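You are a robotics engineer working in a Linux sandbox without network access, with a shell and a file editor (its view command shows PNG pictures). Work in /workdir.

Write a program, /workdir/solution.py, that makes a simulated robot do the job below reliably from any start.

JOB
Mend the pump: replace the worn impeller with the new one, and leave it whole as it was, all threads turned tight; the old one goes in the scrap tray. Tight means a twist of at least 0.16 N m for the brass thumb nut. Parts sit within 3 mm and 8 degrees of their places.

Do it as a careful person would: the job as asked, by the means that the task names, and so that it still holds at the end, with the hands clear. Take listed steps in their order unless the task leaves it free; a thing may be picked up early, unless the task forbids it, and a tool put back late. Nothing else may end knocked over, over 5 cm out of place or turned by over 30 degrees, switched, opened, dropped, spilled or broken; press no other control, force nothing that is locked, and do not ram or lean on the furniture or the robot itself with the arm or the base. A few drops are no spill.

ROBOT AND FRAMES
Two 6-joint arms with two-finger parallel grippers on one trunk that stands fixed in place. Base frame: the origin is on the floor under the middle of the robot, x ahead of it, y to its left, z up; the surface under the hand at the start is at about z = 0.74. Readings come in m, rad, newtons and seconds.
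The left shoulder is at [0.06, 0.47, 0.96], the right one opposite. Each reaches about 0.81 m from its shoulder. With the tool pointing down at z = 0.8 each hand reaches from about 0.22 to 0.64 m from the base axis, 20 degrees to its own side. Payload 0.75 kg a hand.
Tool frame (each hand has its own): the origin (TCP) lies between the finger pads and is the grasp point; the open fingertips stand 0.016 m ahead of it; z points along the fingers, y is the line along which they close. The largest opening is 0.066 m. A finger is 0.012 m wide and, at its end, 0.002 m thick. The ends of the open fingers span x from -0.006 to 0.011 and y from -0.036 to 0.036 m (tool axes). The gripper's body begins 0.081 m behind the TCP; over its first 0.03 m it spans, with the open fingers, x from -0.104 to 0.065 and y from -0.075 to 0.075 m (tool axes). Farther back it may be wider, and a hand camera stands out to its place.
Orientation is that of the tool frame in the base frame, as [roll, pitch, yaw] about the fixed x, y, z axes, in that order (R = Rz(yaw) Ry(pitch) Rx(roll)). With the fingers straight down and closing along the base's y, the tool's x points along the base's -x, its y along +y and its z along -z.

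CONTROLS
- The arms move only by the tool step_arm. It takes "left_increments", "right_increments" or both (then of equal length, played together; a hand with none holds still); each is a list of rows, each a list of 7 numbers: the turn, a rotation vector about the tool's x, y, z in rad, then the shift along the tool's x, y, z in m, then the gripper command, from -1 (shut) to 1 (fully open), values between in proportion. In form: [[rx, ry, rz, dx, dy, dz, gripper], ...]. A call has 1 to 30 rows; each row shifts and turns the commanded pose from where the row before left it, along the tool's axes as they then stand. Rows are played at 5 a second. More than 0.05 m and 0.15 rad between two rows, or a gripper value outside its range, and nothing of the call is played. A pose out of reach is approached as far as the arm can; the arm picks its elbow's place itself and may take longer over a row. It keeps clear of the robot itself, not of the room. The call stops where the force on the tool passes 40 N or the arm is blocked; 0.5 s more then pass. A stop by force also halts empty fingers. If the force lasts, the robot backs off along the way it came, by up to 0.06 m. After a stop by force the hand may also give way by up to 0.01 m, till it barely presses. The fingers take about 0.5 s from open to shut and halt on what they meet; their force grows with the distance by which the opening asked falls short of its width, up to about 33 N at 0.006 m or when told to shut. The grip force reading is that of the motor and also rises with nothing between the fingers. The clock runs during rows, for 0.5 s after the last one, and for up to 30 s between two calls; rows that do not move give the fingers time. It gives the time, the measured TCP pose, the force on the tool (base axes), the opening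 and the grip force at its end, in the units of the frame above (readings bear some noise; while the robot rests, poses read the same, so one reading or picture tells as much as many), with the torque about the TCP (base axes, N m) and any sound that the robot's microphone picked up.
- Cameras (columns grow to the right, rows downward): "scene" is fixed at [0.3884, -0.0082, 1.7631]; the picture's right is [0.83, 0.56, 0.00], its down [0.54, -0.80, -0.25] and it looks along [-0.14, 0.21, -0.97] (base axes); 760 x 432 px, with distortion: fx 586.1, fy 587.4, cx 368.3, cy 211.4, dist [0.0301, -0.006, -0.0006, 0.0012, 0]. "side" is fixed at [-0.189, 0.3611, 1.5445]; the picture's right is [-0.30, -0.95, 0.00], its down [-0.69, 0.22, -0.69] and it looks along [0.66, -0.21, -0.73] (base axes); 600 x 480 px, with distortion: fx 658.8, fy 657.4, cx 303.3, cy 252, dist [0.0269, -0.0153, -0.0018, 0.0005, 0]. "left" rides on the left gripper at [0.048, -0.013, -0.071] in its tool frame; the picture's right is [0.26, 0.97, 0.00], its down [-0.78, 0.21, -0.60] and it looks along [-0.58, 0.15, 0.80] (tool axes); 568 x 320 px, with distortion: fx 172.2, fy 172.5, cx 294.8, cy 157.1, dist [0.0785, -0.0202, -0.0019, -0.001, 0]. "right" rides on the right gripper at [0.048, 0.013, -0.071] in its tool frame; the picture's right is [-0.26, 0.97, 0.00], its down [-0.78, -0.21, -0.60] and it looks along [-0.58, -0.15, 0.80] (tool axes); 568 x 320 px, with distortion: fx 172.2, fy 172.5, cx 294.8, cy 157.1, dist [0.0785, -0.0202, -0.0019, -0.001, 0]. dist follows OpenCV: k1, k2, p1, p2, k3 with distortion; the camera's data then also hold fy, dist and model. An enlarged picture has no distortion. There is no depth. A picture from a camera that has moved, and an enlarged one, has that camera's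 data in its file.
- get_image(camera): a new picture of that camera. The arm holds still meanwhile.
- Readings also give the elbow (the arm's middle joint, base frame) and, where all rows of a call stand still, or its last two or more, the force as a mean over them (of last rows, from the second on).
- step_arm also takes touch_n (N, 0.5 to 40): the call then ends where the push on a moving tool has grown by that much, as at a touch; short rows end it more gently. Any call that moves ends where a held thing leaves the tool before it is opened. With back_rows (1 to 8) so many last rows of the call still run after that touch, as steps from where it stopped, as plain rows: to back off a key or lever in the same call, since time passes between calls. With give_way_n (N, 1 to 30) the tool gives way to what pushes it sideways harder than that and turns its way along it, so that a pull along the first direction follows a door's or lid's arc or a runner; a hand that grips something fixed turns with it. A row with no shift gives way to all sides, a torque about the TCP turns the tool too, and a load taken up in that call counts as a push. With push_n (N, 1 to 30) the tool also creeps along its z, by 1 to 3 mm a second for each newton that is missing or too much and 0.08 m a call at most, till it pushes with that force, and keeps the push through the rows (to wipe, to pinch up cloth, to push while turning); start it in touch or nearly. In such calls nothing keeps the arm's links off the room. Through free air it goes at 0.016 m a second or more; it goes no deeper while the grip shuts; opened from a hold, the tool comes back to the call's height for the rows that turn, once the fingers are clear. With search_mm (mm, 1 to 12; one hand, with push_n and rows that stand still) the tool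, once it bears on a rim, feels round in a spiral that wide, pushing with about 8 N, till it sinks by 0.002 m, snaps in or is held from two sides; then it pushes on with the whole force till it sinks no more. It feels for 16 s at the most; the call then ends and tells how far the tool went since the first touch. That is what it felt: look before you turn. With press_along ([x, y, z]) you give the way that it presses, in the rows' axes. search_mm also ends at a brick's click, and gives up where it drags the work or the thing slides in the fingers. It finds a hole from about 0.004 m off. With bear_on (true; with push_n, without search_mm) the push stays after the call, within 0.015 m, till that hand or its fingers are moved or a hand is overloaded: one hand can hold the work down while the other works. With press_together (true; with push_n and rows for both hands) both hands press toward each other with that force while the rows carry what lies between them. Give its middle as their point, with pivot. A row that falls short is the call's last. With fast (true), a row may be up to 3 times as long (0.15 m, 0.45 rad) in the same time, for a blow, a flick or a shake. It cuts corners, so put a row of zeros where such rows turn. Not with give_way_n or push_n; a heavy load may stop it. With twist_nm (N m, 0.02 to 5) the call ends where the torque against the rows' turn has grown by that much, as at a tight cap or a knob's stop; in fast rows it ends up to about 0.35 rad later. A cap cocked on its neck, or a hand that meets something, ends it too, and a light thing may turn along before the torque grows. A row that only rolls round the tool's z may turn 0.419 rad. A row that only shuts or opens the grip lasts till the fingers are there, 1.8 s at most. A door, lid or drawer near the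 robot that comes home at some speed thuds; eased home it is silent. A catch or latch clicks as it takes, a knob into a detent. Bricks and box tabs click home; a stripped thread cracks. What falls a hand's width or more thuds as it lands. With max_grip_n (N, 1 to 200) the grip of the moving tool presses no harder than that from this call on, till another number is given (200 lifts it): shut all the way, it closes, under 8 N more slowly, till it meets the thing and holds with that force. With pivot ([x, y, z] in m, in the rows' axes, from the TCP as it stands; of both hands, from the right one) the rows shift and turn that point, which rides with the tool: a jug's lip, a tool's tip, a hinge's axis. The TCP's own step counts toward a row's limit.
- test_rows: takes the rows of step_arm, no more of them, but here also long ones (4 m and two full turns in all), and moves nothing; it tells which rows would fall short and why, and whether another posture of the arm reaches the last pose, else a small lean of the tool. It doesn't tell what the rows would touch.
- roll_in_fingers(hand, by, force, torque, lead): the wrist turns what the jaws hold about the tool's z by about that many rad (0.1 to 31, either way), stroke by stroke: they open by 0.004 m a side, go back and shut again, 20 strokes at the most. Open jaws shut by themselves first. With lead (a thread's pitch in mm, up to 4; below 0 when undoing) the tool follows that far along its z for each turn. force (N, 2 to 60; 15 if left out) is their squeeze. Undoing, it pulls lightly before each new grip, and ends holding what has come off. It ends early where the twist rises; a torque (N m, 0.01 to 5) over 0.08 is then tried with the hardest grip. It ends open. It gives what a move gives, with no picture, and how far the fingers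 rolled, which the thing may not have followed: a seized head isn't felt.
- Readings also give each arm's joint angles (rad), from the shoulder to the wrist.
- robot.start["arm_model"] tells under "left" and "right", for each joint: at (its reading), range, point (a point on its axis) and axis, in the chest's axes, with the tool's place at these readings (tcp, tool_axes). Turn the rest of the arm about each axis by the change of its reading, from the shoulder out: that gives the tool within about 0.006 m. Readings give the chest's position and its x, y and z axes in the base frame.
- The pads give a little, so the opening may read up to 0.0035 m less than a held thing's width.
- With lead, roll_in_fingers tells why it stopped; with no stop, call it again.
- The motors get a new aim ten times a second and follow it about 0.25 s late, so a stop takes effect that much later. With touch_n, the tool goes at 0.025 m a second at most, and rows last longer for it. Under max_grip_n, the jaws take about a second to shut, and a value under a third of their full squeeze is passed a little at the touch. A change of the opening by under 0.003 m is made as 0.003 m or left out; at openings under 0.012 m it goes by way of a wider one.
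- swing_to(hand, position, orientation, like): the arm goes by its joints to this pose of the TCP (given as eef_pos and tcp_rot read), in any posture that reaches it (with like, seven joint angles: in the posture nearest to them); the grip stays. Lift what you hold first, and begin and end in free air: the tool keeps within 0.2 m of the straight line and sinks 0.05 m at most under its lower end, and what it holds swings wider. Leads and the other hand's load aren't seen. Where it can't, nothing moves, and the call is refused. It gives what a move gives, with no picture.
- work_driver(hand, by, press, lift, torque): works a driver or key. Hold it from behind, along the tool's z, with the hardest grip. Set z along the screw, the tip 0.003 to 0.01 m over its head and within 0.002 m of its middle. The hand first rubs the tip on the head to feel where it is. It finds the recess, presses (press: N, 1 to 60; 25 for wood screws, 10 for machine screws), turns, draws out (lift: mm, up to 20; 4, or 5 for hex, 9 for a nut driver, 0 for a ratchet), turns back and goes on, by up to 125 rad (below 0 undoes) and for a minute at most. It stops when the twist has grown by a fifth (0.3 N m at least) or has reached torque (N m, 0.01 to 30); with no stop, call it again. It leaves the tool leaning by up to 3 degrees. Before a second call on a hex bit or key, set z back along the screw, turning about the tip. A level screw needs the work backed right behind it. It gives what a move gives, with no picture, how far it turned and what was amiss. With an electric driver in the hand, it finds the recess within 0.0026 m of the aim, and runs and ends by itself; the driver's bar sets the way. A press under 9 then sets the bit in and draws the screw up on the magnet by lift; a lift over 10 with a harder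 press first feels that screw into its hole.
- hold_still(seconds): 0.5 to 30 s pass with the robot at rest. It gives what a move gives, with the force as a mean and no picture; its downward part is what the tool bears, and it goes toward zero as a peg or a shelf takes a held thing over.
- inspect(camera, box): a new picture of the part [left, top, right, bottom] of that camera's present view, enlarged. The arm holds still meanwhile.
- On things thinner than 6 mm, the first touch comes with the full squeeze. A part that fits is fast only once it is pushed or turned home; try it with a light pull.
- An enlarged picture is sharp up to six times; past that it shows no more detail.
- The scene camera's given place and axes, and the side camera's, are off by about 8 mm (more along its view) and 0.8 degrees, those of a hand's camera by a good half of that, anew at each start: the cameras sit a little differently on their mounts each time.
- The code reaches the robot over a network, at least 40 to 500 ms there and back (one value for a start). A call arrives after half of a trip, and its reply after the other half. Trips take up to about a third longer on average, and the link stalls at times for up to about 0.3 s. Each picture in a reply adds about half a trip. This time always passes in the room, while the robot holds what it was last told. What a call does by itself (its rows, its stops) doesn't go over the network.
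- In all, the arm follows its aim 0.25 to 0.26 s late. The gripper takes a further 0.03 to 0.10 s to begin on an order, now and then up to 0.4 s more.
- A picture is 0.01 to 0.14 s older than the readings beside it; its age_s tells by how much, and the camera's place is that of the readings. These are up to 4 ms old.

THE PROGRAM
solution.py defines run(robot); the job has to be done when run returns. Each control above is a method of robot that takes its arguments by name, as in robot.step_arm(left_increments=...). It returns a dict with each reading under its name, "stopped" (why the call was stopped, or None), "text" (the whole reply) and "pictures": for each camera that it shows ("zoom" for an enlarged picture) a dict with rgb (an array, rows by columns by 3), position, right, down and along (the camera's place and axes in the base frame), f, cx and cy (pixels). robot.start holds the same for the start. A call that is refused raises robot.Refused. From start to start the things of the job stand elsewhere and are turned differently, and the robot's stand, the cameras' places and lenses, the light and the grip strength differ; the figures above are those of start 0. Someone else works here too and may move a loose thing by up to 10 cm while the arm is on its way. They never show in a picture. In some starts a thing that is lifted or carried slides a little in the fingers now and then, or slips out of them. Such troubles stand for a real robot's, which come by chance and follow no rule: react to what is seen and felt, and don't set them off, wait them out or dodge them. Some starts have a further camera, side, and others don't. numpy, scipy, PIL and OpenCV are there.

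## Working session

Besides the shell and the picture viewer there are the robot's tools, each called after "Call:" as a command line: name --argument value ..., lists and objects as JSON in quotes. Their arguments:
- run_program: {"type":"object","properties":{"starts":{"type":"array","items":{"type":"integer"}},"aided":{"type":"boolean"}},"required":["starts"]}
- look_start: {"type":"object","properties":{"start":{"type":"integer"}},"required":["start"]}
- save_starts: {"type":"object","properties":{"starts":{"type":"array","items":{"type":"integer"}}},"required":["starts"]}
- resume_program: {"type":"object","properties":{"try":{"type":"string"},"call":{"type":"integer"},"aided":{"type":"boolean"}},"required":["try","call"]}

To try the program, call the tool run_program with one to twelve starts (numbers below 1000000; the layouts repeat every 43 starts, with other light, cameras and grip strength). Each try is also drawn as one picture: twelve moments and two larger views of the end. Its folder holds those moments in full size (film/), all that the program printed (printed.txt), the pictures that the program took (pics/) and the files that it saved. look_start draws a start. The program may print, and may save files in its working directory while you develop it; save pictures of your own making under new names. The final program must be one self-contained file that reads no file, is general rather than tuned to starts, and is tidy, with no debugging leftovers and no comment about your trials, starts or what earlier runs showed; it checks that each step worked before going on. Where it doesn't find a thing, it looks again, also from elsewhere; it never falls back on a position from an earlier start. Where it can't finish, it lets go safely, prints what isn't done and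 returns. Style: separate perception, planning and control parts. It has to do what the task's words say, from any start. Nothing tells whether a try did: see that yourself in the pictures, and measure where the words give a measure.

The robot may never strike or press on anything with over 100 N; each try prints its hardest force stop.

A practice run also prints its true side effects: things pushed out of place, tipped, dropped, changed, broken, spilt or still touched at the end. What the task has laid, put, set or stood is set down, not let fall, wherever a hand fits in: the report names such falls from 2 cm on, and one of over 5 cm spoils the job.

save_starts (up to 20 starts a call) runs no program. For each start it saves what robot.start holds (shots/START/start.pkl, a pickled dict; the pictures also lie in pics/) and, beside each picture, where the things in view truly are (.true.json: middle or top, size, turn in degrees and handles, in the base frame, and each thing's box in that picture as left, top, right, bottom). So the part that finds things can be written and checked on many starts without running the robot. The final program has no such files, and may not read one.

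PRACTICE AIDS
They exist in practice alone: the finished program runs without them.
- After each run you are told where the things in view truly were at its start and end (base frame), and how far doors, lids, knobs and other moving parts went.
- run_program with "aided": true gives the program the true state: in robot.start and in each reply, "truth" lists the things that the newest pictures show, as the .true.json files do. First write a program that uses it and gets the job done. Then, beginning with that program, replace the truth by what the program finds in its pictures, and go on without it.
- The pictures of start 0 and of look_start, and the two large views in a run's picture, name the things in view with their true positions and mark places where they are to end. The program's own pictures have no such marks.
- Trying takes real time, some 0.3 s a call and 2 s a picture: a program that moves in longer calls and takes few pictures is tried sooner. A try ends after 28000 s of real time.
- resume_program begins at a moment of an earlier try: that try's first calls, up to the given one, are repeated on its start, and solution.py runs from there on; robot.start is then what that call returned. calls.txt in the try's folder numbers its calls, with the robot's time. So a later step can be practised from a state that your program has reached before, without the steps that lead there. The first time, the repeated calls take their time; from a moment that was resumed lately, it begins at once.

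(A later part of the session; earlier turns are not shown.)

```bash
cd /workdir && ls runs | tail -30; python tools/lg.py 034_start115 | tail -60 | cut -c1-220
```

```text
032_start82
032_start83
032_start84
032_start85
032_start93
032_start95
033_start100
033_start101
033_start102
033_start103
033_start104
033_start105
033_start106
033_start107
033_start108
033_start109
033_start110
033_start111
034_start108
034_start109
034_start110
034_start111
034_start112
034_start113
034_start114
034_start115
034_start116
034_start117
034_start87
034_start89
  fit 587 imp sup 0.18 n 481 m 0.20 bore nan [282.0 156.3 766.8 y-158 t137.5] moved [-0.2 -0.4  0.7  0.  -2.1 -2.5]
  fit 588 imp sup 0.22 n 448 m 0.23 bore nan [314.9 120.0 765.2 y-80 t136.7] moved [-0.2  1.3 -0.9  1.4 -3.6  5.6]
  fit 589 imp sup 0.27 n 321 m 0.28 bore nan [313.2 -4.8 765.2 y120 t134.7] moved [ 0.   0.5 -0.9  2.  -2.4 -0.6]
  fit 590 imp sup 0.24 n 412 m 0.27 bore nan [289.6 168.4 765.9 y-115 t136.7] moved [-0.5  1.7 -0.2  0.8  0.8 -2.1]
 < seek None 10s
 > travel  right [152.6 -159.9 900.0 y105 t180.0] 0.025 #1076
 > seek right  worn impeller [ 0.14  -0.113  0.74 ] 0.15 #1077
  fit 591 imp sup 0.26 n 393 m 0.28 bore nan [291.6 -96.3 767.1 y-177 t135.4] moved [ 0.9 -0.2  1.   6.2 -1.1  0.9]
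  fit 592 imp sup 0.15 n 426 m 0.20 bore nan [219.1 -32.1 766.2 y-76 t135.5] moved [ 0.5 -0.3  0.1 -0.2 -2.5 -1.8]
  fit 593 imp sup 0.35 n 272 m 0.35 bore nan [230.4 -56.9 756.4 y-30 t29.1] moved [ 4.5 -0.5 -1.1 -5.7 -9.3 -0.3]
  fit 594 imp sup 0.21 n 354 m 0.26 bore nan [229.8 -63.0 765.8 y-153 t136.6] moved [ 1.3  1.6 -0.3 -5.8 -3.7 -0.1]
  fit 595 imp sup 0.14 n 211 m 0.20 bore nan [226.8 -8.7 767.6 y15 t175.4] moved [-0.4 -0.2 -0.4  4.3  1.7 -3.1]
  fit 596 imp sup 0.09 n 252 m 0.14 bore nan [256.0 -117.4 766.2 y97 t137.8] moved [ 0.4 -0.7  0.1 -2.   0.3  0.4]
 > travel  left [121.4 -43.5 890.5 y-75 t171.0] 0.025 #1084
  > stow  #1084
   > travel  right [276.7 -508.2 1060.0 y-10 t180.0] 0.02 #1084
 > seek left  worn impeller [ 0.14  -0.113  0.74 ] 0.15 #1089
  fit 597 imp sup 0.30 n 302 m 0.30 bore nan [227.8 -33.5 764.7 y42 t176.0] moved [ 2.2 -1.  -3.3 -1.7  3.6 -5.2]
  fit 598 imp sup 0.36 n 578 m 0.36 bore 0.13 [228.9 -39.6 747.4 y-29 t28.0] moved [ 2.6 -1.  -4.8  0.9  2.7 -1.4]
  fit 599 imp sup 0.28 n 193 m 0.30 bore nan [230.1 -55.9 769.2 y-42 t133.3] moved [-2.6  0.9  3.1 -1.3 -2.4  1.1]
  fit 600 imp sup 0.21 n 278 m 0.25 bore nan [246.4 -57.9 766.3 y-134 t139.9] moved [ 0.9  0.7  0.2  2.9 -2.8  3.1]
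  fit 601 imp sup 0.31 n 596 m 0.31 bore 0.28 [224.0 -31.3 752.1 y-12 t27.4] moved [-0.9 -0.3 -0.2 -2.3  2.8 -0.3]
  fit 602 imp sup 0.42 n 491 m 0.42 bore nan [271.5 -40.8 766.8 y164 t135.7] moved [-1.4  0.7  0.7  0.7  0.3  0.8]
 > travel  left [213.5 -137.5 891.8 y-75 t144.0] 0.025 #1096
 > seek left  worn impeller [ 0.265 -0.33   0.74 ] 0.15 #1097
  fit 603 imp sup 0.31 n 451 m 0.32 bore nan [356.3 -254.0 753.5 y-23 t35.0] moved [-4.9  3.9  1.2  9.   1.8 -0. ]
  fit 604 imp sup 0.35 n 551 m 0.35 bore nan [279.7 -301.3 764.3 y-24 t53.2] moved [-1.4  0.2  2.3 -0.4  1.2 -1. ]
  fit 605 imp sup 0.31 n 351 m 0.33 bore 0.58 [327.9 -334.0 765.0 y154 t132.6] moved [ 2.3  1.1 -1.1  0.9  3.3  3.2]
  fit 606 imp sup 0.31 n 444 m 0.32 bore nan [332.5 -256.5 751.8 y-33 t34.6] moved [-0.1  1.4 -0.5  8.5  2.4  1. ]
  fit 607 imp sup 0.25 n 420 m 0.26 bore nan [376.9 -259.9 767.2 y44 t137.3] moved [-0.2 -0.7  1.1 -3.3 -1.5 -0.2]
  fit 608 imp sup 0.31 n 549 m 0.31 bore nan [280.5 -321.7 763.2 y-38 t52.9] moved [-0.6  0.8  1.2  1.   0.9  1. ]
 < seek None 13s
 > travel  right [265.1 -378.0 900.0 y90 t180.0] 0.025 #1104
  > stow  #1104
   > travel  left [276.7 508.2 1060.0 y10 t180.0] 0.02 #1104
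 > seek right  worn impeller [ 0.265 -0.33   0.74 ] 0.15 #1109
  fit 609 imp sup 0.22 n 160 m 0.28 bore nan [335.2 -296.4 766.9 y21 t172.4] moved [-0.5 -0.9 -1.1 -3.6 -6.7 -1.8]
  fit 610 imp sup 0.24 n 280 m 0.27 bore nan [332.0 -320.5 766.0 y170 t140.9] moved [ 1.  -1.6 -0.1 -1.7 -4.6 -2.6]
  fit 611 imp sup 0.25 n 175 m 0.29 bore nan [334.4 -299.6 764.7 y43 t130.8] moved [ 0.7 -0.2 -1.4  3.5 -4.2 -1.1]
  fit 612 imp sup 0.20 n 170 m 0.26 bore nan [338.8 -299.3 764.1 y102 t138.7] moved [ 0.2  1.  -2.  -2.3 -1.5 -1.1]
  fit 613 imp sup 0.06 n 157 m 0.19 bore nan [380.5 -357.3 765.4 y49 t136.5] moved [-0.2 -0.1 -0.7 -0.5  0.1 -0. ]
  fit 614 imp sup 0.18 n 170 m 0.24 bore nan [339.5 -395.2 767.2 y19 t177.6] moved [-0.6  0.8 -0.8  0.6 -2.3 -0. ]
 < seek None 13s
 > travel  right [481.2 -363.9 900.0 y45 t180.0] 0.025 #1116
 > seek right  worn impeller [ 0.515 -0.33   0.74 ] 0.15 #1118
  fit 615 imp sup 0.46 n 546 m 0.46 bore nan [574.4 -243.0 759.5 y-21 t51.5] moved [ 0.9  1.4 -2.5  2.7  0.2 -0.3]
  fit 616 imp sup 0.46 n 539 m 0.46 bore nan [576.0 -240.9 757.0 y24 t51.7] moved [ 1.6  2.  -2.6  0.1  0.2  0. ]
  fit 617 imp sup 0.24 n 298 m 0.25 bore nan [411.2 -297.6 765.6 y16 t138.4] moved [-0.6  0.4 -0.5 -2.4  1.6 -2.8]
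  fit 618 imp sup 0.29 n 474 m 0.30 bore nan [594.9 -239.9 765.7 y-150 t136.6] moved [ 0.4  0.6 -0.4 -1.3 -1.3  1.5]
  fit 619 imp sup 0.28 n 242 m 0.29 bore nan [608.3 -266.9 768.6 y19 t173.8] moved [ 0.2  0.1  0.6  4.8 -3.9 -0.5]
  fit 620 imp sup 0.20 n 462 m 0.21 bore nan [576.7 -196.7 766.9 y148 t137.3] moved [-0.4  0.3  0.8  1.3 -1.6  1.4]
  fit 621 imp sup 0.47 n 545 m 0.47 bore nan [567.5 -208.8 758.6 y-13 t51.7] moved [ 1.5  2.5 -3.5  1.1 -0.1 -2.1]
  fit 622 imp sup 0.47 n 535 m 0.47 bore nan [570.4 -204.9 754.1 y32 t51.9] moved [ 2.9  3.9 -4.5 -0.   0.2  0.1]
 < seek None 14s
 !! find Impasse the worn impeller is not to be found
> withdraw  #1125
 > back_off  #1125
 > back_off  #1128
 > stow  #1131
  > travel  right [276.7 -508.2 1060.0 y-10 t180.0] 0.02 #1131
```

```bash
cd /workdir && cat src/see.py && cat src/world.py && cat src/find.py
```

```text
from world import *

# ---------------------------------------------------------------------------
# Perception: cameras, and what is found and measured with them. A camera is
# anything whose look(points) gives a view that is enlarged to these points.
# ---------------------------------------------------------------------------

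TILTED_DOUBT = np.array([2 * MM] * 3 + [4 * DEG] * 3)
PUMP_DOUBT = np.array([1.5 * MM] * 3 + [0.4 * DEG] * 3)
MOUNT_DOUBT = np.array([6 * MM] * 3 + [0.6 * DEG] * 3)
GOOD_SUPPORT = 0.45
SURE_SUPPORT = 0.55
TRAY_REDNESS = 15


def take_view(robot, camera, lens, points=None):
    """A new picture; with points, enlarged to the part of the lens's view that holds them."""
    if points is None:
        reply = robot.get_image(camera=camera)
    else:
        size = np.array([lens.width, lens.height])
        pixels = np.clip(lens.project(points), 0, size)
        low, high = pixels.min(axis=0), pixels.max(axis=0)
        span = size * np.clip(((high - low) / size).max(), 1 / 6, 1)
        corner = np.clip((low + high - span) / 2, 0, size - span)
        reply = robot.inspect(camera=camera, box=[int(edge) for edge in np.r_[corner, corner + span]])
    return View(next(iter(reply["pictures"].values())), lens.pose)


class FixedCamera:
    def __init__(self, robot, name):
        self.robot, self.name = robot, name
        self.lens = View(robot.start["pictures"][name])
        self.correction = np.eye(4)

    def look(self, points=None):
        self.lens.pose = self.correction @ self.lens.given_pose
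        view = take_view(self.robot, self.name, self.lens, points)
        view.pose = self.correction @ view.given_pose
        return view


def search_step(reach):
    return max(reach / 12, 1.5 * MM)


def best(fits, least=0.0):
    """The fit with the most merit, or None if none has this much."""
    return max((fit for fit in fits if fit and fit.merit > least), key=lambda fit: fit.merit, default=None)


def fit_near(view, shape, guesses, doubt, reach=0.0, axes=LEVEL):
    """A shape's fit, after a search along some axes round the guesses; None where the picture doesn't bear it out."""
    step, guess = search_step(reach), guesses[0]
    if reach > 0:
        guess = search(view, shape, guesses, grid(reach, step, axes), step)[0]
    fit = fit_shape([view], shape, guess, doubt, np.clip(1.7 * step / pixel_size(view, guess[:3, 3]), 6, 20))
    return fit if fit.support > GOOD_SUPPORT and fit.count > 40 else None


def fit_mount(views, openings, given):
    """The camera's pose in the tool's frame, from its views of the fingers at these openings; or None."""
    for view in views:
        view.pose, view.blinds = np.eye(4), []
    shapes = [finger_shape(opening) for opening in openings]
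    guesses = [shifted(inverse(given), shift * [1, 1, 2]) for shift in grid(12 * MM, 4 * MM, SPACE)]
    fit = best((fit_shape(views, shapes, guess, MOUNT_DOUBT, 24) for guess in guesses), SURE_SUPPORT)
    return fit and inverse(fit.pose)


def find_pump(camera, world, reach):
    """Where a fixed camera sees the assembled pump, within reach of where it is believed to be; or None."""
    pump, step = world.landmark(), 8 * MM
    guesses = [turned(world.pump, turn) for turn in np.arange(-90, 91, 15) * DEG]
    for guess in search(camera.look(), pump, guesses, grid(reach, step), step, keep=3):
        view = camera.look(ball(guess[:3, 3] - UP * 0.02, 0.11))
        finer = [turned(guess, turn) for turn in np.arange(-12, 13, 3) * DEG]
        fit = fit_near(view, pump, finer, [8 * MM] * 3 + [1 * DEG] * 2 + [3 * DEG], 0.012)
        if fit and fit.support > SURE_SUPPORT:
            return fit.pose
    return None


def measure(camera, world, thing, guess, reach=0.0, turn=0.0, axes=LEVEL):
    """The fit of a thing that rests within reach of the guess and is turned by so much at most, or None."""
    view = camera.look(thing.outline(guess, reach + 8 * MM))
    view.blinds.append((world.solids(thing), np.eye(4), 0))
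    lies = [thing.turnings(guess, search_step(reach), turn) if reach > 0 else [guess]]
    if reach > 0 and not world.on_pump(guess):
        lies += thing.topplings(guess)
    fits = [fit_near(view, thing.shape, lie, thing.doubt if tilt_of(lie[0]) < DEG else TILTED_DOUBT, reach, axes)
            for lie in lies]
    fit = best(fit for fit in fits if fit and not world.is_taken(thing, fit.pose))
    if fit and thing.shape is IMPELLER and turn > thing.repeat / 2:
        # The vanes repeat twice as often as the square bore does.
        other = fit_near(view, IMPELLER, [turned(fit.pose, thing.repeat)], thing.doubt)
        if other and other.support_of("bore") > fit.support_of("bore"):
            return other
    return fit


def measure_propped(camera, world, part, guess):
    """The fit of a part that stands about like the guess, but propped up on something; or None."""
    view = camera.look(part.outline(guess, 20 * MM))
    view.blinds.append((world.solids(part), np.eye(4), 0))
    return fit_near(view, part.shape, part.leanings(guess), TILTED_DOUBT, 15 * MM, SPACE)


def measure_pump(camera, world):
    """The pump's pose as this camera sees it from where it is now, or None."""
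    fit = fit_near(camera.look(ball(world.pump[:3, 3], 0.07)), world.landmark(), [world.pump], PUMP_DOUBT)
    return fit and fit.pose


def measure_shaft(camera, world):
    """How the bare shaft stands in the pump's frame, or None."""
    pump = measure_pump(camera, world)
    if pump is None:
        return None
    view = camera.look(ball(pump[:3, 3] + UP * SHAFT_HEIGHT / 2, 0.02))
    doubt = [0.5 * MM] * 3 + [0.3 * DEG] * 2 + [5 * DEG]
    fit = best(fit_near(view, SHAFT, [turned(pump, turn)], doubt) for turn in np.arange(-45, 45, 10) * DEG)
    return fit and pose_of(rotation=rot_z(yaw_of(inverse(pump) @ fit.pose)))


def measure_hold(arm, world):
    """The pose, in the tool's frame, of the part that the arm holds, or None. It may have slid or turned there."""
    part, reach = arm.load, 9 * MM
    view = arm.look(part.outline(arm.pose @ arm.hold, 8 * MM))
    view.blinds = view.blinds[:1] + [(world.solids(), np.eye(4), -2 * MM)]
    guess, pads = view.tool @ arm.hold, view.tool[:3, [0, 2]].T
    turnings = part.turnings(guess, search_step(reach), 15 * DEG)
    fit = best([fit_near(view, part.shape, [guess], TILTED_DOUBT),
                fit_near(view, part.shape, turnings, TILTED_DOUBT, reach, pads)])
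    return fit and inverse(view.tool) @ part.aligned(fit.pose, guess)


def seek(camera, world, thing, around, reach):
    """Search round a place on the table or the pump, and check each candidate in an enlarged view; a fit or None."""
    start, solids = pose_of(around, world.table[:3, :3]), world.solids(thing)
    step = np.clip(thing.radius / 12, 3 * MM, 12 * MM)
    heights, room = (mm(0, 12, 24, 36), 20 * MM) if world.on_pump(start) else ([0.0], np.inf)
    shifts = np.vstack([grid(reach, step) + UP * height for height in heights])
    middles = apply(start, UP * 0.6 * thing.height) + shifts
    view = camera.look(middles if reach < 0.2 else None)
    view.blinds.append((solids, np.eye(4), 0))
    if thing is world.tray:
        allowed = view.pick(view.smooth, middles + mm(42, 0, 0))[:, 1] > TRAY_REDNESS
    else:
        allowed = (solids.distance(middles, 0.01) > 0.002) & (view.shows(middles) | (thing is world.leaflet))
    guesses, keep, turn = thing.turnings(start, step, 40 * DEG if thing is world.leaflet else np.pi), 3, 8 * DEG
    if isinstance(thing, Part):
        turn, allowed = np.pi, allowed & (middles[:, 0] > STAND_FRONT + thing.radius / 2)
        if thing.pose is not None:
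            guesses, keep = guesses + [shifted(pose, around) for pose in thing.tumbles(room)], 6
    guesses = search(view, thing.shape, guesses, shifts[allowed], step, keep)
    fits = [measure(camera, world, thing, guess, 3 * step, turn) for guess in guesses]
    if thing is world.cover:
        fits += [measure_propped(camera, world, thing, guess) for guess in guesses if stands(guess)]
    # A pose that shows few edges is more easily matched by chance.
    return max((fit for fit in fits if fit and fit.merit > SURE_SUPPORT),
               key=lambda fit: (fit.merit - Fit.CHANCE) * fit.count ** 0.25, default=None)


def map_table(view, centre):
    """Cells of the table's plane, and for each how far the bare table reaches around it."""
    cell = 4 * MM
    steps = np.arange(-110, 111) * cell
    cells = centre + np.stack(np.meshgrid(steps, steps, [0]), axis=-1).reshape(-1, 3)
    shades = np.log(cv2.GaussianBlur(view.rgb.astype(np.float32), (0, 0), 1.2) + 4)
    shades = view.pick(shades, cells).reshape(len(steps), len(steps), 3)
    tint = shades - shades.mean(axis=2, keepdims=True)
    contrast = cv2.morphologyEx(shades.mean(axis=2), cv2.MORPH_GRADIENT, np.ones((3, 3)))
    plain = (contrast < 0.09) & view.shows(cells).reshape(contrast.shape)
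    beside_pump = np.abs(np.hypot(*np.meshgrid(steps, steps)) - 0.135) < 0.025
    plain &= np.linalg.norm(tint - np.median(tint[beside_pump & plain], axis=0), axis=2) < 0.07
    plain = cv2.morphologyEx(plain.astype(np.uint8), cv2.MORPH_OPEN, np.ones((3, 3)))
    patches = cv2.connectedComponents(plain, connectivity=4)[1]
    shares = np.bincount(patches[beside_pump & (plain > 0)])
    bare = np.isin(patches, np.flatnonzero(shares > 0.1 * shares.sum())).astype(np.uint8)
    room = (cv2.distanceTransform(np.pad(bare, 1), cv2.DIST_L2, 5)[1:-1, 1:-1] + 2 * bare) * cell
    return cells.reshape(tint.shape)[::4, ::4].reshape(-1, 3), room[::4, ::4].ravel()
from find import *

# ---------------------------------------------------------------------------
# Perception: what is known of the scene. The world frame is the base frame,
# moved by a little so that the pump stands where it was first seen.
# ---------------------------------------------------------------------------

TABLE_LEVEL = 0.74
STAND_FRONT = 0.18


class Thing:
    """Something loose that is the same in so many ways when turned about its z.

    Its pose is None while it is held or has never been seen; missing means that it has to be looked for.
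    """

    doubt = np.array([3 * MM, 3 * MM, 0.1 * MM, 0.1 * DEG, 0.1 * DEG, 5 * DEG])

    def __init__(self, name, shape, ways):
        self.name, self.shape, self.ways = name, shape, ways
        self.corners = np.vstack([solid.corners for solid in shape.solids])
        self.radius = np.linalg.norm(self.corners[:, :2], axis=1).max()
        self.height = self.corners[:, 2].max()
        self.repeat = 2 * np.pi / ways
        self.pose, self.missing = None, False

    def middle(self, pose):
        return apply(pose, UP * self.height / 2)

    def bottom(self, pose):
        return apply(pose, self.corners)[:, 2].min()

    def outline(self, pose, margin):
        """Points that a picture has to hold to show the thing."""
        return ball(self.middle(pose), np.hypot(self.radius, self.height / 2) + margin)

    def turnings(self, pose, step, turn):
        """The pose turned by up to so much either way, finely enough for a search on a grid with this step."""
        turn = min(turn, self.repeat / 2)
        count = int(np.ceil(turn / np.clip(2 * step / self.radius, 1 * DEG, 12 * DEG)))
        return [turned(pose, angle) for angle in np.linspace(-turn, turn, 2 * count + 1)]

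    def topplings(self, pose):
        """For each way in which a light touch may leave the thing lying, the poses to try in a search."""
        return []

    def aligned(self, pose, like):
        """Of the poses in which the thing is the same as in this one, the one that is turned most like another."""
        turn = yaw_of(inverse(pose) @ like)
        return turned(pose, turn - wrap(turn, 2 * np.pi / self.ways))


class Part(Thing):
    """A part of the pump, which slides onto a peg. Its seat and the peg's top are given in the pump's frame.

    Upright, it is gripped at its grip_level; fallen, across one of its knobs, whose axes are parallel to its own.
    From less than its tipping_tilt it falls upright, else into one of its rests: (tilt, side that is down) in degrees.
    """

    doubt = np.array([3 * MM] * 3 + [0.5 * DEG] * 2 + [5 * DEG])

    def __init__(self, name, shape, ways, seat, peg_top):
        super().__init__(name, shape, ways)
        self.seat, self.peg_top = pose_of(seat), peg_top
        self.dropped = False

    def resting(self, rotation):
        """The pose in which the part, turned like this, rests with its middle over the origin."""
        middle = rotation[:, 2] * self.height / 2
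        return pose_of([-middle[0], -middle[1], -(self.corners @ rotation[2]).min()], rotation)

    def lying(self, tilt, side):
        """The poses of a rest over the origin, at all headings."""
        rest = rot([0, tilt * DEG, 0]) @ rot_z(-side * DEG)
        headings = np.arange(0, 2 * np.pi if tilt % 180 else self.repeat, 12 * DEG)
        return [self.resting(rot_z(heading) @ rest) for heading in headings]

    def leanings(self, pose):
        """The poses to try in a search for the part propped up on something, with its middle where it is."""
        middle, tilts = self.middle(pose), grid(16 * DEG, 5 * DEG)
        return [pose_of(middle, rot(tilt) @ pose[:3, :3]) @ pose_of(-UP * self.height / 2) for tilt in tilts]

    def tumbles(self, room):
        """Poses over the origin in which a fall may leave the part: leaning on something or, given room, in a rest."""
        leaning = [self.resting(rot(polar(ring * 13 * DEG, heading)) @ rot_z(yaw_of(self.pose)))
                   for ring in range(1, 5) for heading in np.linspace(0, 2 * np.pi, 6 * ring, endpoint=False)]
        return leaning + [pose for rest in self.rests if self.radius < room for pose in self.lying(*rest)]


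class Cover(Part):
    grip_level, grip_width = 40 * MM, 31.5 * MM
    knobs, knob_width = [stud + UP * EAR_HEIGHT / 2 for stud in STUDS], 20 * MM
    tipping_tilt = 50 * DEG
    rests = [(124, side) for side in (-72, -58, -43, 43, 58, 72)] + [(133, -130), (133, 130), (180, 0)]

    def __init__(self):
        super().__init__("cover", COVER, 1, (0, 0, 0), STUD_HEIGHT)


class Impeller(Part):
    grip_level, grip_width = 17 * MM, 17.6 * MM
    knobs, knob_width = [UP * 3 * MM], 54.8 * MM
    tipping_tilt, rests = 60 * DEG, [(136, 0), (180, 0)]

    def __init__(self, name):
        super().__init__(name, IMPELLER, 4, UP * SHOULDER_HEIGHT, SHAFT_HEIGHT)
        self.repeat = 45 * DEG

    def aligned(self, pose, like):
        return super().aligned(pose, like) if tilt_of(pose) < self.tipping_tilt else spun_like(pose, like)


class Nut(Part):
    grip_level, grip_width = 22 * MM, 21.6 * MM
    knobs, knob_width = [UP * 27 * MM], grip_width
    tipping_tilt, rests = 15 * DEG, [(90, 0), (78, 0), (180, 0)]

    def __init__(self, name, stud):
        super().__init__(name, NUT, 24, stud + UP * EAR_HEIGHT, STUD_HEIGHT)
        self.turns_on_stud = 6.6

    def topplings(self, pose):
        spot = [*self.middle(pose)[:2], self.bottom(pose)]
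        return [[shifted(lying, spot) for lying in self.lying(*rest)] for rest in [(0, 0)] + self.rests]

    def aligned(self, pose, like):
        return spun_like(pose, like)


class World:
    def __init__(self):
        self.nuts = [Nut(f"{place} nut", stud) for place, stud in zip(("far", "left", "right"), STUDS)]
        self.cover, self.worn, self.new = Cover(), Impeller("worn impeller"), Impeller("new impeller")
        self.tray, self.leaflet = Thing("scrap tray", TRAY, 2), Thing("leaflet", LEAFLET, 1)
        self.things = self.nuts + [self.cover, self.worn, self.new, self.tray, self.leaflet]
        self.shaft = np.eye(4)
        self.cells = self.room = None
        self.place_pump([0.38, 0], 0)

    def place_pump(self, place, yaw):
        """Take it that the assembled pump stands here."""
        self.table = pose_of([*place, TABLE_LEVEL], rot_z(yaw))
        self.pump = raised(self.table, FLANGE_HEIGHT)
        for part in self.nuts + [self.cover, self.worn]:
            part.pose = self.pump @ part.seat

    def on_pump(self, pose):
        if pose is None:
            return False
        place = apply(inverse(self.pump), pose[:3, 3])
        return length(place[:2]) < 85 * MM and place[2] > -25 * MM

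    def on_peg(self, part):
        return stands(part.pose) and length(apply(inverse(self.pump @ part.seat), part.pose[:3, 3])[:2]) < 5 * MM

    def is_taken(self, thing, pose):
        """Whether another thing of the same shape is known to be at about this place."""
        twins = [other for other in self.things if other.shape is thing.shape and other is not thing]
        return any(np.all(np.abs(twin.middle(twin.pose) - thing.middle(pose)) < mm(12, 12, 40))
                   for twin in twins if twin.pose is not None and not twin.missing)

    def solids(self, *without):
        """All that stands on the table, as one shape in the world frame."""
        solids = Shape()
        for shape, pose in ((BODY, self.pump), (SEAT, self.pump), (SHAFT, self.pump @ self.shaft)):
            solids = solids.joined(shape, pose, edges=False)
        for thing in self.things:
            if thing.pose is not None and thing not in without:
                solids = solids.joined(thing.shape, thing.pose, edges=False)
        return solids

    def landmark(self):
        """The pump as it now looks, in its own frame."""
        landmark = BODY.joined(SEAT).joined(SHAFT, self.shaft)
        for thing in self.things:
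            if self.on_pump(thing.pose):
                landmark = landmark.joined(thing.shape, inverse(self.pump) @ thing.pose, thing.shape is not IMPELLER)
        return landmark
from parts import *

# ---------------------------------------------------------------------------
# Perception: finding a shape whose place is only roughly known
# ---------------------------------------------------------------------------

SPACE = np.eye(3)
LEVEL, PLUMB = SPACE[:2], SPACE[2:]


class EdgeMap:
    """For each of eight directions, how near each pixel lies to an edge that faces that way."""

    WAYS = 8

    def __init__(self, view, slack):
        self.view = view
        across = cv2.Sobel(view.smooth, cv2.CV_32F, 1, 0, scale=1 / 8)
        downward = cv2.Sobel(view.smooth, cv2.CV_32F, 0, 1, scale=1 / 8)
        xx, xy, yy = [(a * b).sum(axis=2) for a, b in ((across, across), (across, downward), (downward, downward))]
        facing = 0.5 * np.arctan2(2 * xy, xx - yy)
        slope = np.sqrt(xx + yy) / (0.5 + np.minimum(view.smooth[..., 0], 60) / 100)
        strength = slope ** 3 / (slope ** 3 + 1.3 ** 3)
        size = 2 * int(round(slack)) + 1
        layers = []
        for way in range(self.WAYS):
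            layer = strength * np.cos(facing - np.pi * way / self.WAYS) ** 8
            layer = cv2.dilate(layer.astype(np.float32), cv2.getStructuringElement(cv2.MORPH_ELLIPSE, (size, size)))
            layers.append(cv2.GaussianBlur(layer, (0, 0), 0.4 + slack / 2))
        layers = np.array(layers)
        self.layers = layers - 0.5 * np.roll(layers, self.WAYS // 2, axis=0)

    def scores(self, shape, pose, shifts, near, count=160):
        """How well the shape's edges are met with the shape at this pose plus each of the shifts."""
        view = self.view
        eye = apply(inverse(pose), view.pose[:3, 3])
        points, tangents, _ = shape.edges_from(eye)
        seen = ~shape.hides(eye, points)
        points, tangents = apply(pose, points[seen]), tangents[seen] @ pose[:3, :3].T
        if near:
            seen = view.shows(points)
            points, tangents = points[seen], tangents[seen]
        along = view.project(points + 1e-4 * tangents) - view.project(points)
        ways = np.rint(np.arctan2(along[:, 0], -along[:, 1]) / np.pi * self.WAYS).astype(int) % self.WAYS
        chosen = np.unique(np.linspace(0, len(points) - 1, min(count, len(points))).astype(int))
        total = np.zeros(len(shifts))
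        for point, way in zip(points[chosen], ways[chosen]):
            pixels = view.project(point + shifts)
            inside = view.inside(pixels)
            columns, rows = np.rint(pixels[inside]).astype(int).T
            total[inside] += self.layers[way, rows, columns]
        return total / max(len(chosen), 1)


def grid(reach, step, axes=LEVEL):
    """Shifts along some axes, a step apart and no longer than reach."""
    steps = np.array(list(itertools.product(np.arange(-reach, reach + step / 2, step), repeat=len(axes))))
    return steps[np.linalg.norm(steps, axis=1) <= reach + 1e-9] @ axes


def pixel_size(view, point):
    return max(apply(inverse(view.pose), point)[2], 0.05) / view.focal[0]


def search(view, shape, guesses, shifts, step, keep=1):
    """The best places for a shape, best first: any of the guessed poses, moved by shifts that lie a step apart."""
    if len(shifts) == 0:
        return []
    edges = EdgeMap(view, 0.5 * step / pixel_size(view, guesses[0][:3, 3]))
    scores = np.array([edges.scores(shape, guess, shifts, near=np.abs(shifts).max() < 0.05) for guess in guesses])
    axes, found = np.array(guesses)[:, :3, 2], []
    while len(found) < keep and scores.max() > -1:
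        guess, at = np.unravel_index(scores.argmax(), scores.shape)
        found.append(shifted(guesses[guess], shifts[at]))
        alike, close = axes @ axes[guess] > np.cos(25 * DEG), np.linalg.norm(shifts - shifts[at], axis=1) < 25 * MM
        scores[np.ix_(alike, close)] = -1
    return found
```

```bash
cd /workdir && cat src/plan.py; cat tmp/stress.py; ls runs/034_start115 runs/034_start115/film
```

```text
from see import *
from kin import *

# ---------------------------------------------------------------------------
# Planning: grasps, parking spots, strokes and routes. A part is gripped with
# the pads parallel to its axis; the hand may lean to reach farther.
# ---------------------------------------------------------------------------

LEANS = np.arange(-30, 51, 5) * DEG
TIPPING_LEANS = np.arange(-45, 51, 5) * DEG
YAWS = np.arange(24) * 15 * DEG
RELAY_COST = 4.0
NEAREST, FARTHEST = 0.27, 0.585
PADS = pose_of(mm(3.5, 0, 10.3))
FINGER_PLAY = 11 * MM
LOOSE_RISE = 6 * MM

# direct: the part goes to its goal; else to the spot, or to any spot if that is None.
Carry = namedtuple("Carry", "cost arm grasp width direct spot")
Stroke = namedtuple("Stroke", "cost arm lean low high")


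def cheapest(plans):
    return min((plan for plan in plans if plan and np.isfinite(plan.cost)), key=lambda plan: plan.cost, default=None)


def lean_cost(lean):
    return (lean / (25 * DEG)) ** 2


def tool_axes(lean, yaw):
    """Fingers down, then leaning toward the heading yaw, with the camera's side underneath."""
    return rot_z(yaw) @ rot([0, -lean, 0]) @ np.diag([-1.0, 1.0, -1.0])


def pinch_at(point, lean, yaw):
    """The tool's pose with a point between the middles of its pads."""
    return pose_of(point, tool_axes(lean, yaw)) @ inverse(PADS)


def grasp_of(part, lean, yaw):
    """The tool's pose in the part's frame, with the fingertips ending at the grip level."""
    return pinch_at(UP * (part.grip_level + 5.5 * MM * np.cos(lean) + 4.8 * MM * abs(np.sin(lean))), lean, yaw)


@cache
def grasps_of(part):
    return np.array([[grasp_of(part, lean, yaw) for yaw in YAWS] for lean in LEANS])


def backed_off(tool, height):
    """The tool's pose moved upward between the planes of its pads."""
    return shifted(tool, height * unit(UP - tool[2, 1] * tool[:3, 1]))


def fallen_pinches(part, pose):
    """Ways to grip a fallen part, as sets of poses of the tool with a width: across a knob, or a nut by its ends."""
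    heading, tilt = heading_of(pose[:3, 2]), tilt_of(pose)
    around = np.array([pinch_at((0, 0, 0), lean, yaw) for lean in np.arange(-180, 180, 5) * DEG for yaw in YAWS])
    around = pose_of(rotation=rot_z(heading) @ rot([0, tilt, 0])) @ around
    sets = [(knob, around, part.knob_width) for knob in apply(pose, part.knobs)]
    if isinstance(part, Nut) and np.sin(tilt) > 0.93:
        ends = [pinch_at((0, 0, 0), lean, heading + side * np.pi / 2) for lean in TIPPING_LEANS for side in (-1, 1)]
        sets.append((part.middle(pose), np.array(ends), part.height))
    for point, tools, width in sets:
        tools = pose_of(point) @ tools[tools[:, 2, 2] < -np.cos(56 * DEG)]
        lowest = point[2] - np.abs(tools[:, 2, 1]) * (width + FINGER_PLAY) / 2
        tools[:, 2, 3] += np.clip(part.bottom(pose) + 10 * MM - lowest, 0, 4 * MM)
        yield tools[clearance(part.shape, inverse(pose) @ tools, width + 6 * MM, 2 * MM, daring=6 * MM) > 0], width


def stances(part, hold, width):
    """Ways to put down a part that is held like this, best first: each has a cost and the part's pose over the spot.

    If it is held too far askew to be stood up, it is left to tip upright, or else laid down; its foot is toward x.
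    """
    askew = np.pi - tilt_of(hold)
    options = [(lean_cost(askew) + RELAY_COST * (askew > 45 * DEG), np.eye(4))] if askew < 53 * DEG else []
    for lean in TIPPING_LEANS:
        rotation = tool_axes(lean, 0) @ hold[:3, :3]
        tilt = tilt_of(rotation) / DEG
        costs = [(rest / 23) ** 2 + abs(tilt - rest) / 4 for rest, _ in part.rests if abs(tilt - rest) < 20]
        if tilt < part.tipping_tilt / DEG - 10:
            costs = [RELAY_COST + (tilt / 20) ** 2]
        if costs:
            options.append((lean_cost(lean) + min(costs), part.resting(rot_z(-heading_of(-rotation[:, 2])) @ rotation)))
    points, extra = hand_points(round(width + FINGER_PLAY, 3))
    return [(cost, stance) for cost, stance in sorted(options, key=lambda option: option[0])
            if np.min(apply(stance @ inverse(hold), points)[:, 2] - extra) > 1.5 * MM]


@cache
def hand_points(opening):
    """Points on the hand in the tool's frame, and the extra room that each one needs."""
    fingers = finger_shape(opening).solids
    blades = [np.linspace(finger.corners[:4], finger.corners[4:], 10).reshape(-1, 3) for finger in fingers[::2]]
    knuckles = [finger.corners for finger in fingers[1::2]]
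    boxes = [mm(*itertools.product(*sides)) for sides in (
        ((-35, 0, 35), (-75, -45, -15, 15, 45, 75), (-81, -111)), ((-113, -85, -60), (-23, 23), (-90, -140)),
        ((38, 66), (-28, 0, 28), (-62, -90)), ((-35, 35), (-35, 35), (-150, -190, -230)))]
    groups = [np.vstack(group) for group in (blades, knuckles, boxes)]
    return np.vstack(groups), np.repeat(mm(0, 4, 10), [len(group) for group in groups])


def clearance(obstacles, tools, opening, most, load=np.zeros((0, 3)), daring=0.0):
    """For each pose of the tool, how far the hand and its load stay from the obstacles. daring cuts the extra room."""
    points, extra = hand_points(round(opening, 3))
    points, extra, gaps = np.vstack([points, load]), np.r_[np.maximum(extra - daring, 0), np.zeros(len(load))], []
    for batch in np.array_split(tools, len(tools) // 500 + 1):
        placed = points @ batch[:, :3, :3].swapaxes(1, 2) + batch[:, None, :3, 3]
        distance = obstacles.distance(placed.reshape(-1, 3), most + extra.max()).reshape(len(batch), -1)
        gaps.append(np.minimum((distance - extra).min(axis=1), most))
    return np.concatenate(gaps)


def strain(arm, tools):
    """How hard each pose of the tool is for the arm, more so where something just went wrong; infinite if too hard."""
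    joints = arm.calibration.joints(tools)
    stretch = arm.chain.stretch(joints)
    cost = (np.maximum(stretch - 0.5, 0) / 0.05) ** 2 + (np.maximum(stretch - 0.55, 0) / 0.015) ** 2
    for setback in arm.setbacks:
        cost = cost + 2 * np.exp(-np.sum((joints - setback) ** 2, axis=-1) / 0.5 ** 2)
    possible = (stretch > NEAREST) & (stretch < FARTHEST) & (arm.chain.room(joints) > 0.1) & (joints[..., 4] > 0.3)
    return np.where(possible, cost, np.inf), joints


def grip_costs(arm, tools, width, obstacles=None, spare_spin=True, daring=0.0):
    """The cost of gripping something this wide at these poses of the tool; without obstacles, a lower bound of it."""
    cost, joints = strain(arm, tools)
    if spare_spin:
        cost = np.where(np.abs(joints[..., 5]) < 2.7, cost + (joints[..., 5] / 3) ** 4, np.inf)
    possible = np.isfinite(cost)
    if obstacles is not None and possible.any():
        gap = clearance(obstacles, tools[possible], width + FINGER_PLAY, 12 * MM, daring=daring)
        cost[possible] += np.where(gap > 1.5 * MM, ((12 * MM - gap) / (8 * MM)) ** 2, np.inf)
    return cost


def can_pass(arm, joints):
    return (arm.chain.stretch(joints) < FARTHEST + 0.012) & (arm.chain.room(joints) > 0.04)


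def ceiling(arm, pose):
    """The level up to which the arm can take the tool straight up from a pose."""
    rises = np.arange(1, 90) * 5 * MM
    possible = can_pass(arm, arm.calibration.joints(np.array([raised(pose, rise) for rise in rises])))
    return pose[2, 3] + np.r_[0, rises][np.argmin(np.r_[possible, False])]


def stowed(arm):
    """The pose in which an arm waits, out of the fixed cameras' way."""
    heading = np.sign(arm.chain.shoulder[1]) * 10 * DEG
    return pose_of(arm.chain.shoulder + polar(0.22, heading, 0.1), tool_axes(0, heading))


def by_turn(first, second):
    """For each turn of a part, the sums of the costs of its grasps before and after that turn."""
    return first + np.stack([np.roll(second, -turn, axis=-1) for turn in range(len(YAWS))], axis=-3)


class Planner:
    def __init__(self, world, arms):
        self.world, self.arms = world, arms
        self.cover_spot = None

    def goal_of(self, part):
        """Where a part belongs once the pump is open, and in how many ways it may stand there."""
        world = self.world
        if part is world.worn:
            return raised(world.tray.pose, 4 * MM), len(YAWS)
        if part is world.new:
            return world.pump @ world.shaft @ part.seat, part.ways
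        return raised(world.pump @ part.seat, LOOSE_RISE * isinstance(part, Nut)), part.ways

    def is_home(self, part):
        goal, _ = self.goal_of(part)
        if part is self.world.worn:
            return not part.dropped and np.all(np.abs(part.middle(inverse(goal) @ part.pose)) < mm(45, 60, 30))
        seated = self.world.on_peg(part) and part.pose[2, 3] < goal[2, 3] + 3 * MM
        return seated and is_near(goal, part.aligned(part.pose, goal), 12 * MM, 8 * DEG)

    def is_parked(self, part):
        """Whether a part is off the pump; a cover that fell may hide something, so it has to be set down anew."""
        return not (self.world.on_pump(part.pose) or (part is self.world.cover and part.dropped))

    def obstacles(self, arm, *without):
        """The table with its things, the robot's stand and shoulders, and the other arm's waiting hand."""
        obstacles, robot = self.world.solids(*without), Shape()
        obstacles.block((-1, -1, 0), (1.5, 1, TABLE_LEVEL))
        obstacles.drum([(63 * MM, TABLE_LEVEL), (63 * MM, self.world.pump[2, 3] - 2 * MM)], self.world.pump[:2, 3])
        robot.block((-0.3, -0.65, 0), (STAND_FRONT, 0.65, 0.835))
        for side in (-1, 1):
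            robot.drum([(0.09, 0.835), (0.09, 1.3)], arm.chain.shoulder * [1, side, 1])
        robot.drum([(0.04, 1.03), (0.11, 1.12), (0.11, 1.35)], stowed(arm)[:3, 3] * [1, -1, 1])
        return obstacles.joined(robot, arm.calibration.stand)

    def spots(self, part):
        """Poses on the bare table where the part has room, and what each costs."""
        world = self.world
        room = np.minimum(world.room, world.solids(part).distance(world.cells + UP * 3 * MM, 0.2))
        if self.cover_spot is not None and part is not world.cover and world.on_pump(world.cover.pose):
            room = np.minimum(room, np.linalg.norm(world.cells - self.cover_spot[:3, 3], axis=1) - world.cover.radius)
        room, away = room - part.radius, np.linalg.norm(world.cells - world.table[:3, 3], axis=1)
        cost = (np.maximum(55 * MM - room, 0) / (20 * MM)) ** 2 + np.maximum(0.12 - room, 0) / 0.05 + (away / 0.25) ** 2
        chosen = (room > 8 * MM) & (away < 0.34)
        return np.array([pose_of(cell) for cell in world.cells[chosen]]).reshape(-1, 4, 4), cost[chosen]

    def keep_room_for_cover(self):
        carry = self.carry(self.world.cover, park=True)
        self.cover_spot = carry and carry.spot

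    def carry(self, part, park=False):
        """The first leg of a part's way to its goal: straight there or to a spot on the table; or None."""
        (goal, ways), grasps, width = self.goal_of(part), grasps_of(part), part.grip_width
        obstacles = {arm: self.obstacles(arm, part) for arm in self.arms}
        leaning, takes, gives, plan = lean_cost(LEANS[:, None]), {}, {}, None
        for arm in self.arms:
            takes[arm] = grip_costs(arm, part.pose @ grasps, width, obstacles[arm]) + leaning
            ends = grip_costs(arm, goal @ grasps, width, obstacles[arm])
            gives[arm] = np.tile(ends.reshape(len(LEANS), ways, -1).min(axis=1), ways)
            total = takes[arm] + gives[arm]
            if not park:
                grasp = grasps.reshape(-1, 4, 4)[total.argmin()]
                plan = cheapest([plan, Carry(total.min(), arm, grasp, width, True, None)])
        if plan and plan.cost < RELAY_COST + 2:
            return plan

        def relay(spot, cost, obstacles):
            there = {arm: grip_costs(arm, spot @ grasps, width, obstacles.get(arm)) for arm in self.arms}
            onward = np.min([by_turn(gives[arm] + leaning, there[arm]).min(axis=(1, 2)) for arm in self.arms], axis=0)
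            totals = np.array([by_turn(takes[arm], there[arm]) + onward[:, None, None] for arm in self.arms])
            arm, turn, lean, yaw = np.unravel_index(totals.argmin(), totals.shape)
            cost += totals.min() / 2 + RELAY_COST
            return Carry(cost, self.arms[arm], grasps[lean, yaw], width, False, turned(spot, YAWS[turn]))

        options = sorted(((relay(spot, cost, {}).cost, cost, spot) for spot, cost in zip(*self.spots(part))),
                         key=lambda option: option[0])
        for tried, (bound, cost, spot) in enumerate(options):
            if plan and (tried > 60 or bound > plan.cost - 0.2):
                break
            plan = cheapest([plan, relay(spot, cost, obstacles)])
        return plan

    def righting(self, part, daring=0.0):
        """A grasp of a fallen part that tips it toward upright, or at least takes it to a better place; or None."""
        pose, plans = raised(part.pose, max(TABLE_LEVEL - part.bottom(part.pose), 0)), []
        for (tools, width), arm in itertools.product(fallen_pinches(part, pose), self.arms):
            costs = grip_costs(arm, tools, width, self.obstacles(arm, part), daring=daring)
            costs += lean_cost(np.arccos(np.clip(-tools[:, 2, 2], -1, 1))) + (tools[:, 2, 1] / 0.12) ** 2
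            for grasp, cost in zip(inverse(pose) @ tools[np.isfinite(costs)], costs[np.isfinite(costs)]):
                plans += [Carry(cost + onward, arm, grasp, width, False, None)
                          for onward, _ in stances(part, inverse(grasp), width)[:1]]
        return cheapest(plans) or (None if daring else self.righting(part, 6 * MM))

    def landing(self, arm, poses, extra=0.0):
        """Of these poses for the held part, the one that the arm reaches best, or None."""
        costs = grip_costs(arm, np.asarray(poses) @ inverse(arm.hold), arm.width, self.obstacles(arm)) + extra
        return poses[costs.argmin()] if np.isfinite(costs.min()) else None

    def any_spot(self, arm):
        """A pose on the table for the held part, or None. One that can't stand yet goes where it can be tipped."""
        spots, costs = self.spots(arm.load)
        if len(spots) == 0:
            return None
        turns = np.array([pose_of(rotation=rot_z(yaw)) for yaw in YAWS[::2]])
        spots, costs = (spots[:, None] @ turns).reshape(-1, 4, 4), np.repeat(costs, len(turns))
        for _, stance in stances(arm.load, arm.hold, arm.width):
            onward = 0.0
            if tilt_of(stance) > arm.load.tipping_tilt:
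                knob = max(apply(stance, arm.load.knobs), key=lambda knob: knob[2])
                tools = spots @ pinch_at(knob, np.clip(tilt_of(stance) - 85 * DEG, 40 * DEG, 50 * DEG), 0)
                onward = np.min([grip_costs(one, tools, arm.width, self.obstacles(one)) for one in self.arms], axis=0)
            pose = self.landing(arm, spots @ stance, costs + np.minimum(onward, 20))
            if pose is not None:
                return pose
        return None

    def stroke(self, nut):
        """The arm, lean and range of headings that turn a nut best, a whole number of its flats wide; or None."""
        tools, strokes = pose_of(apply(self.world.pump, nut.seat[:3, 3])) @ grasps_of(nut), []
        for arm in self.arms:
            costs = grip_costs(arm, tools, nut.grip_width, self.obstacles(arm, nut), spare_spin=False)
            spins = arm.calibration.joints(tools)[..., 5]
            for lean, first, steps in itertools.product(np.flatnonzero(LEANS >= 0), range(len(YAWS)), range(3, 22, 3)):
                window = (first + np.arange(steps + 1)) % len(YAWS)
                if np.abs(np.diff(spins[lean, window])).max() < 1:
                    cost = costs[lean, window].max() + lean_cost(LEANS[lean]) + len(YAWS) / steps
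                    strokes.append(Stroke(cost, arm, LEANS[lean], YAWS[first], YAWS[first] + steps * YAWS[1]))
        return cheapest(strokes)

    def outlooks(self, arm, target, distances, count, room):
        """Poses from which the hand's camera sees a place: the easiest first, then as unlike as can be."""
        tools = np.array([pose_of(target, tool_axes(lean, yaw)) @ pose_of([0.3 * distance, 0, -distance])
                          for distance in distances for lean in np.arange(0, 46, 9) * DEG for yaw in YAWS])
        costs, joints = strain(arm, tools)
        away = np.linalg.norm(tools[:, :3, 3] - target, axis=1)
        costs += (joints[:, 5] / 2.2) ** 4 + (1 + tools[:, 2, 2]) * 8 + (away - away.min()) / 0.03
        costs[clearance(self.obstacles(arm), tools, FULL_OPENING, room) < room] = np.inf
        if not np.isfinite(costs.min()):
            return []
        chosen = [costs.argmin()]
        while len(chosen) < count:
            gaps = np.linalg.norm((joints[:, None] - joints[chosen]) * [3, 3, 2, 2, 2, 1], axis=2).min(axis=1)
            chosen.append(np.argmax(gaps - 0.15 * costs))
        return list(tools[chosen])

    def route(self, arm, goal, room):
        """Joint positions that rise, sweep over and come down, as low as leaves this much room; or None."""
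        start, joints, obstacles = arm.pose, arm.calibration.joints, self.obstacles(arm)
        load = np.zeros((0, 3)) if arm.load is None else apply(arm.hold, arm.load.corners[::3])
        ends = [(pose, ceiling(arm, pose)) for pose in (start, goal)]
        for arch in (0, 0.15, 0.3, 0.5):
            for level in np.arange(min(start[2, 3], goal[2, 3]), 1.12, 0.015):
                up, over = [raised(pose, max(min(level, highest) - pose[2, 3], 0)) for pose, highest in ends]
                way = np.vstack([joints(up), sweep(joints(up), joints(over))])
                way += np.outer(np.sin(np.linspace(0, np.pi, len(way))), [0, -arch, 0, 0, arch, 0])
                if arch and not can_pass(arm, way[1:-1]).all():
                    break
                tools = np.array([arm.calibration.tool(place) for place in way])
                if clearance(obstacles, tools, max(arm.opening, arm.asked_opening), room, load).min() >= room:
                    rise = arm.calibration.line(start, up) + [way[0]] if up[2, 3] > start[2, 3] else []
                    fall = [way[-1]] * 2 + arm.calibration.line(over, goal) if over[2, 3] > goal[2, 3] else []
                    return rise + list(way) + fall
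        return None
# ---- practice only: drop carried parts on purpose
DROP_P={'nut':0.35,'other':0.9}
_travel2=Pilot.travel
def travel2(p,arm,goal,room=20*MM):
    part=arm.load
    if part is not None and DBG.get('dropped')!=DBG['step']:
        DBG['dropped']=DBG['step']; rng=DBG.setdefault('rng',np.random.default_rng(int(abs(arm.robot.start['left_eef_pos'][0]*1e5+arm.robot.start['right_eef_pos'][1]*1e7))))
        path=p.planner.route(arm,goal,room) or p.planner.route(arm,goal,room/2)
        if path and rng.random()<DROP_P['nut' if isinstance(part,Nut) else 'other']:
            pts=np.array([arm.calibration.tool(j)[:3,3] for j in [arm.joints]+list(path)]); d=np.cumsum(np.linalg.norm(np.diff(pts,axis=0),axis=1))
            k=int(np.argmax(np.r_[d,9]>min(rng.exponential(.11),d[-1]*rng.uniform(.7,1))))
            p.active,p.bound_for=arm,goal
            if k>24: arm.follow(path[:k-20]); path=path[k-20:]; k=20
            DBG['open']=(4,2*(arm.width+6*MM)/FULL_OPENING-1); arm.follow(path[:k+2]); DBG.pop('open',0); arm.shut()
            for c in DBG['m'].scout.cameras: r=arm.robot.get_image(camera=c.name)
            at=(arm.pose@arm.hold)[:3,3]; rel=apply(inverse(DBG['m'].world.pump),at)
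            say('SOUND DROP',part.name,'from',(at*1e3).round(),'r %.0f'%(length(rel[:2])*1e3),[(t['centre'],t.get('tilt')) for t in r['truth'] if 'centre' in t and part.name.split()[-1] in t['name'] and (isinstance(part,Nut) or part.name.split()[0] in t['name'])])
            raise Mishap('dropped')
    return _travel2(p,arm,goal,room)
Pilot.travel=travel2
_get=Spy.__getattr__
def get2(s,n):
    f=_get(s,n)
    def g(**k):
        if n=='step_arm' and 'open' in DBG:
            m,v=DBG['open']
            for key in k:
                if key.endswith('increments'):
                    for row in k[key][-m:]: row[6]=float(v)
        return f(**k)
    return g
Spy.__getattr__=get2
DBG['edit']=lambda job,steps:steps[:11]+[(n,partial(job.carrier.bring,nut)) for (n,_),nut in zip(steps[11:14],job.world.nuts)]
runs/034_start115:
calls.txt
film
film.png
log.pkl
log.txt
pics
printed.txt
solution.py

runs/034_start115/film:
00_0s.png
01_53s.png
02_124s.png
03_279s.png
04_531s.png
05_786s.png
06_986s.png
07_1345s.png
08_1769s.png
09_2173s.png
10_2416s.png
11_2757s.png
```

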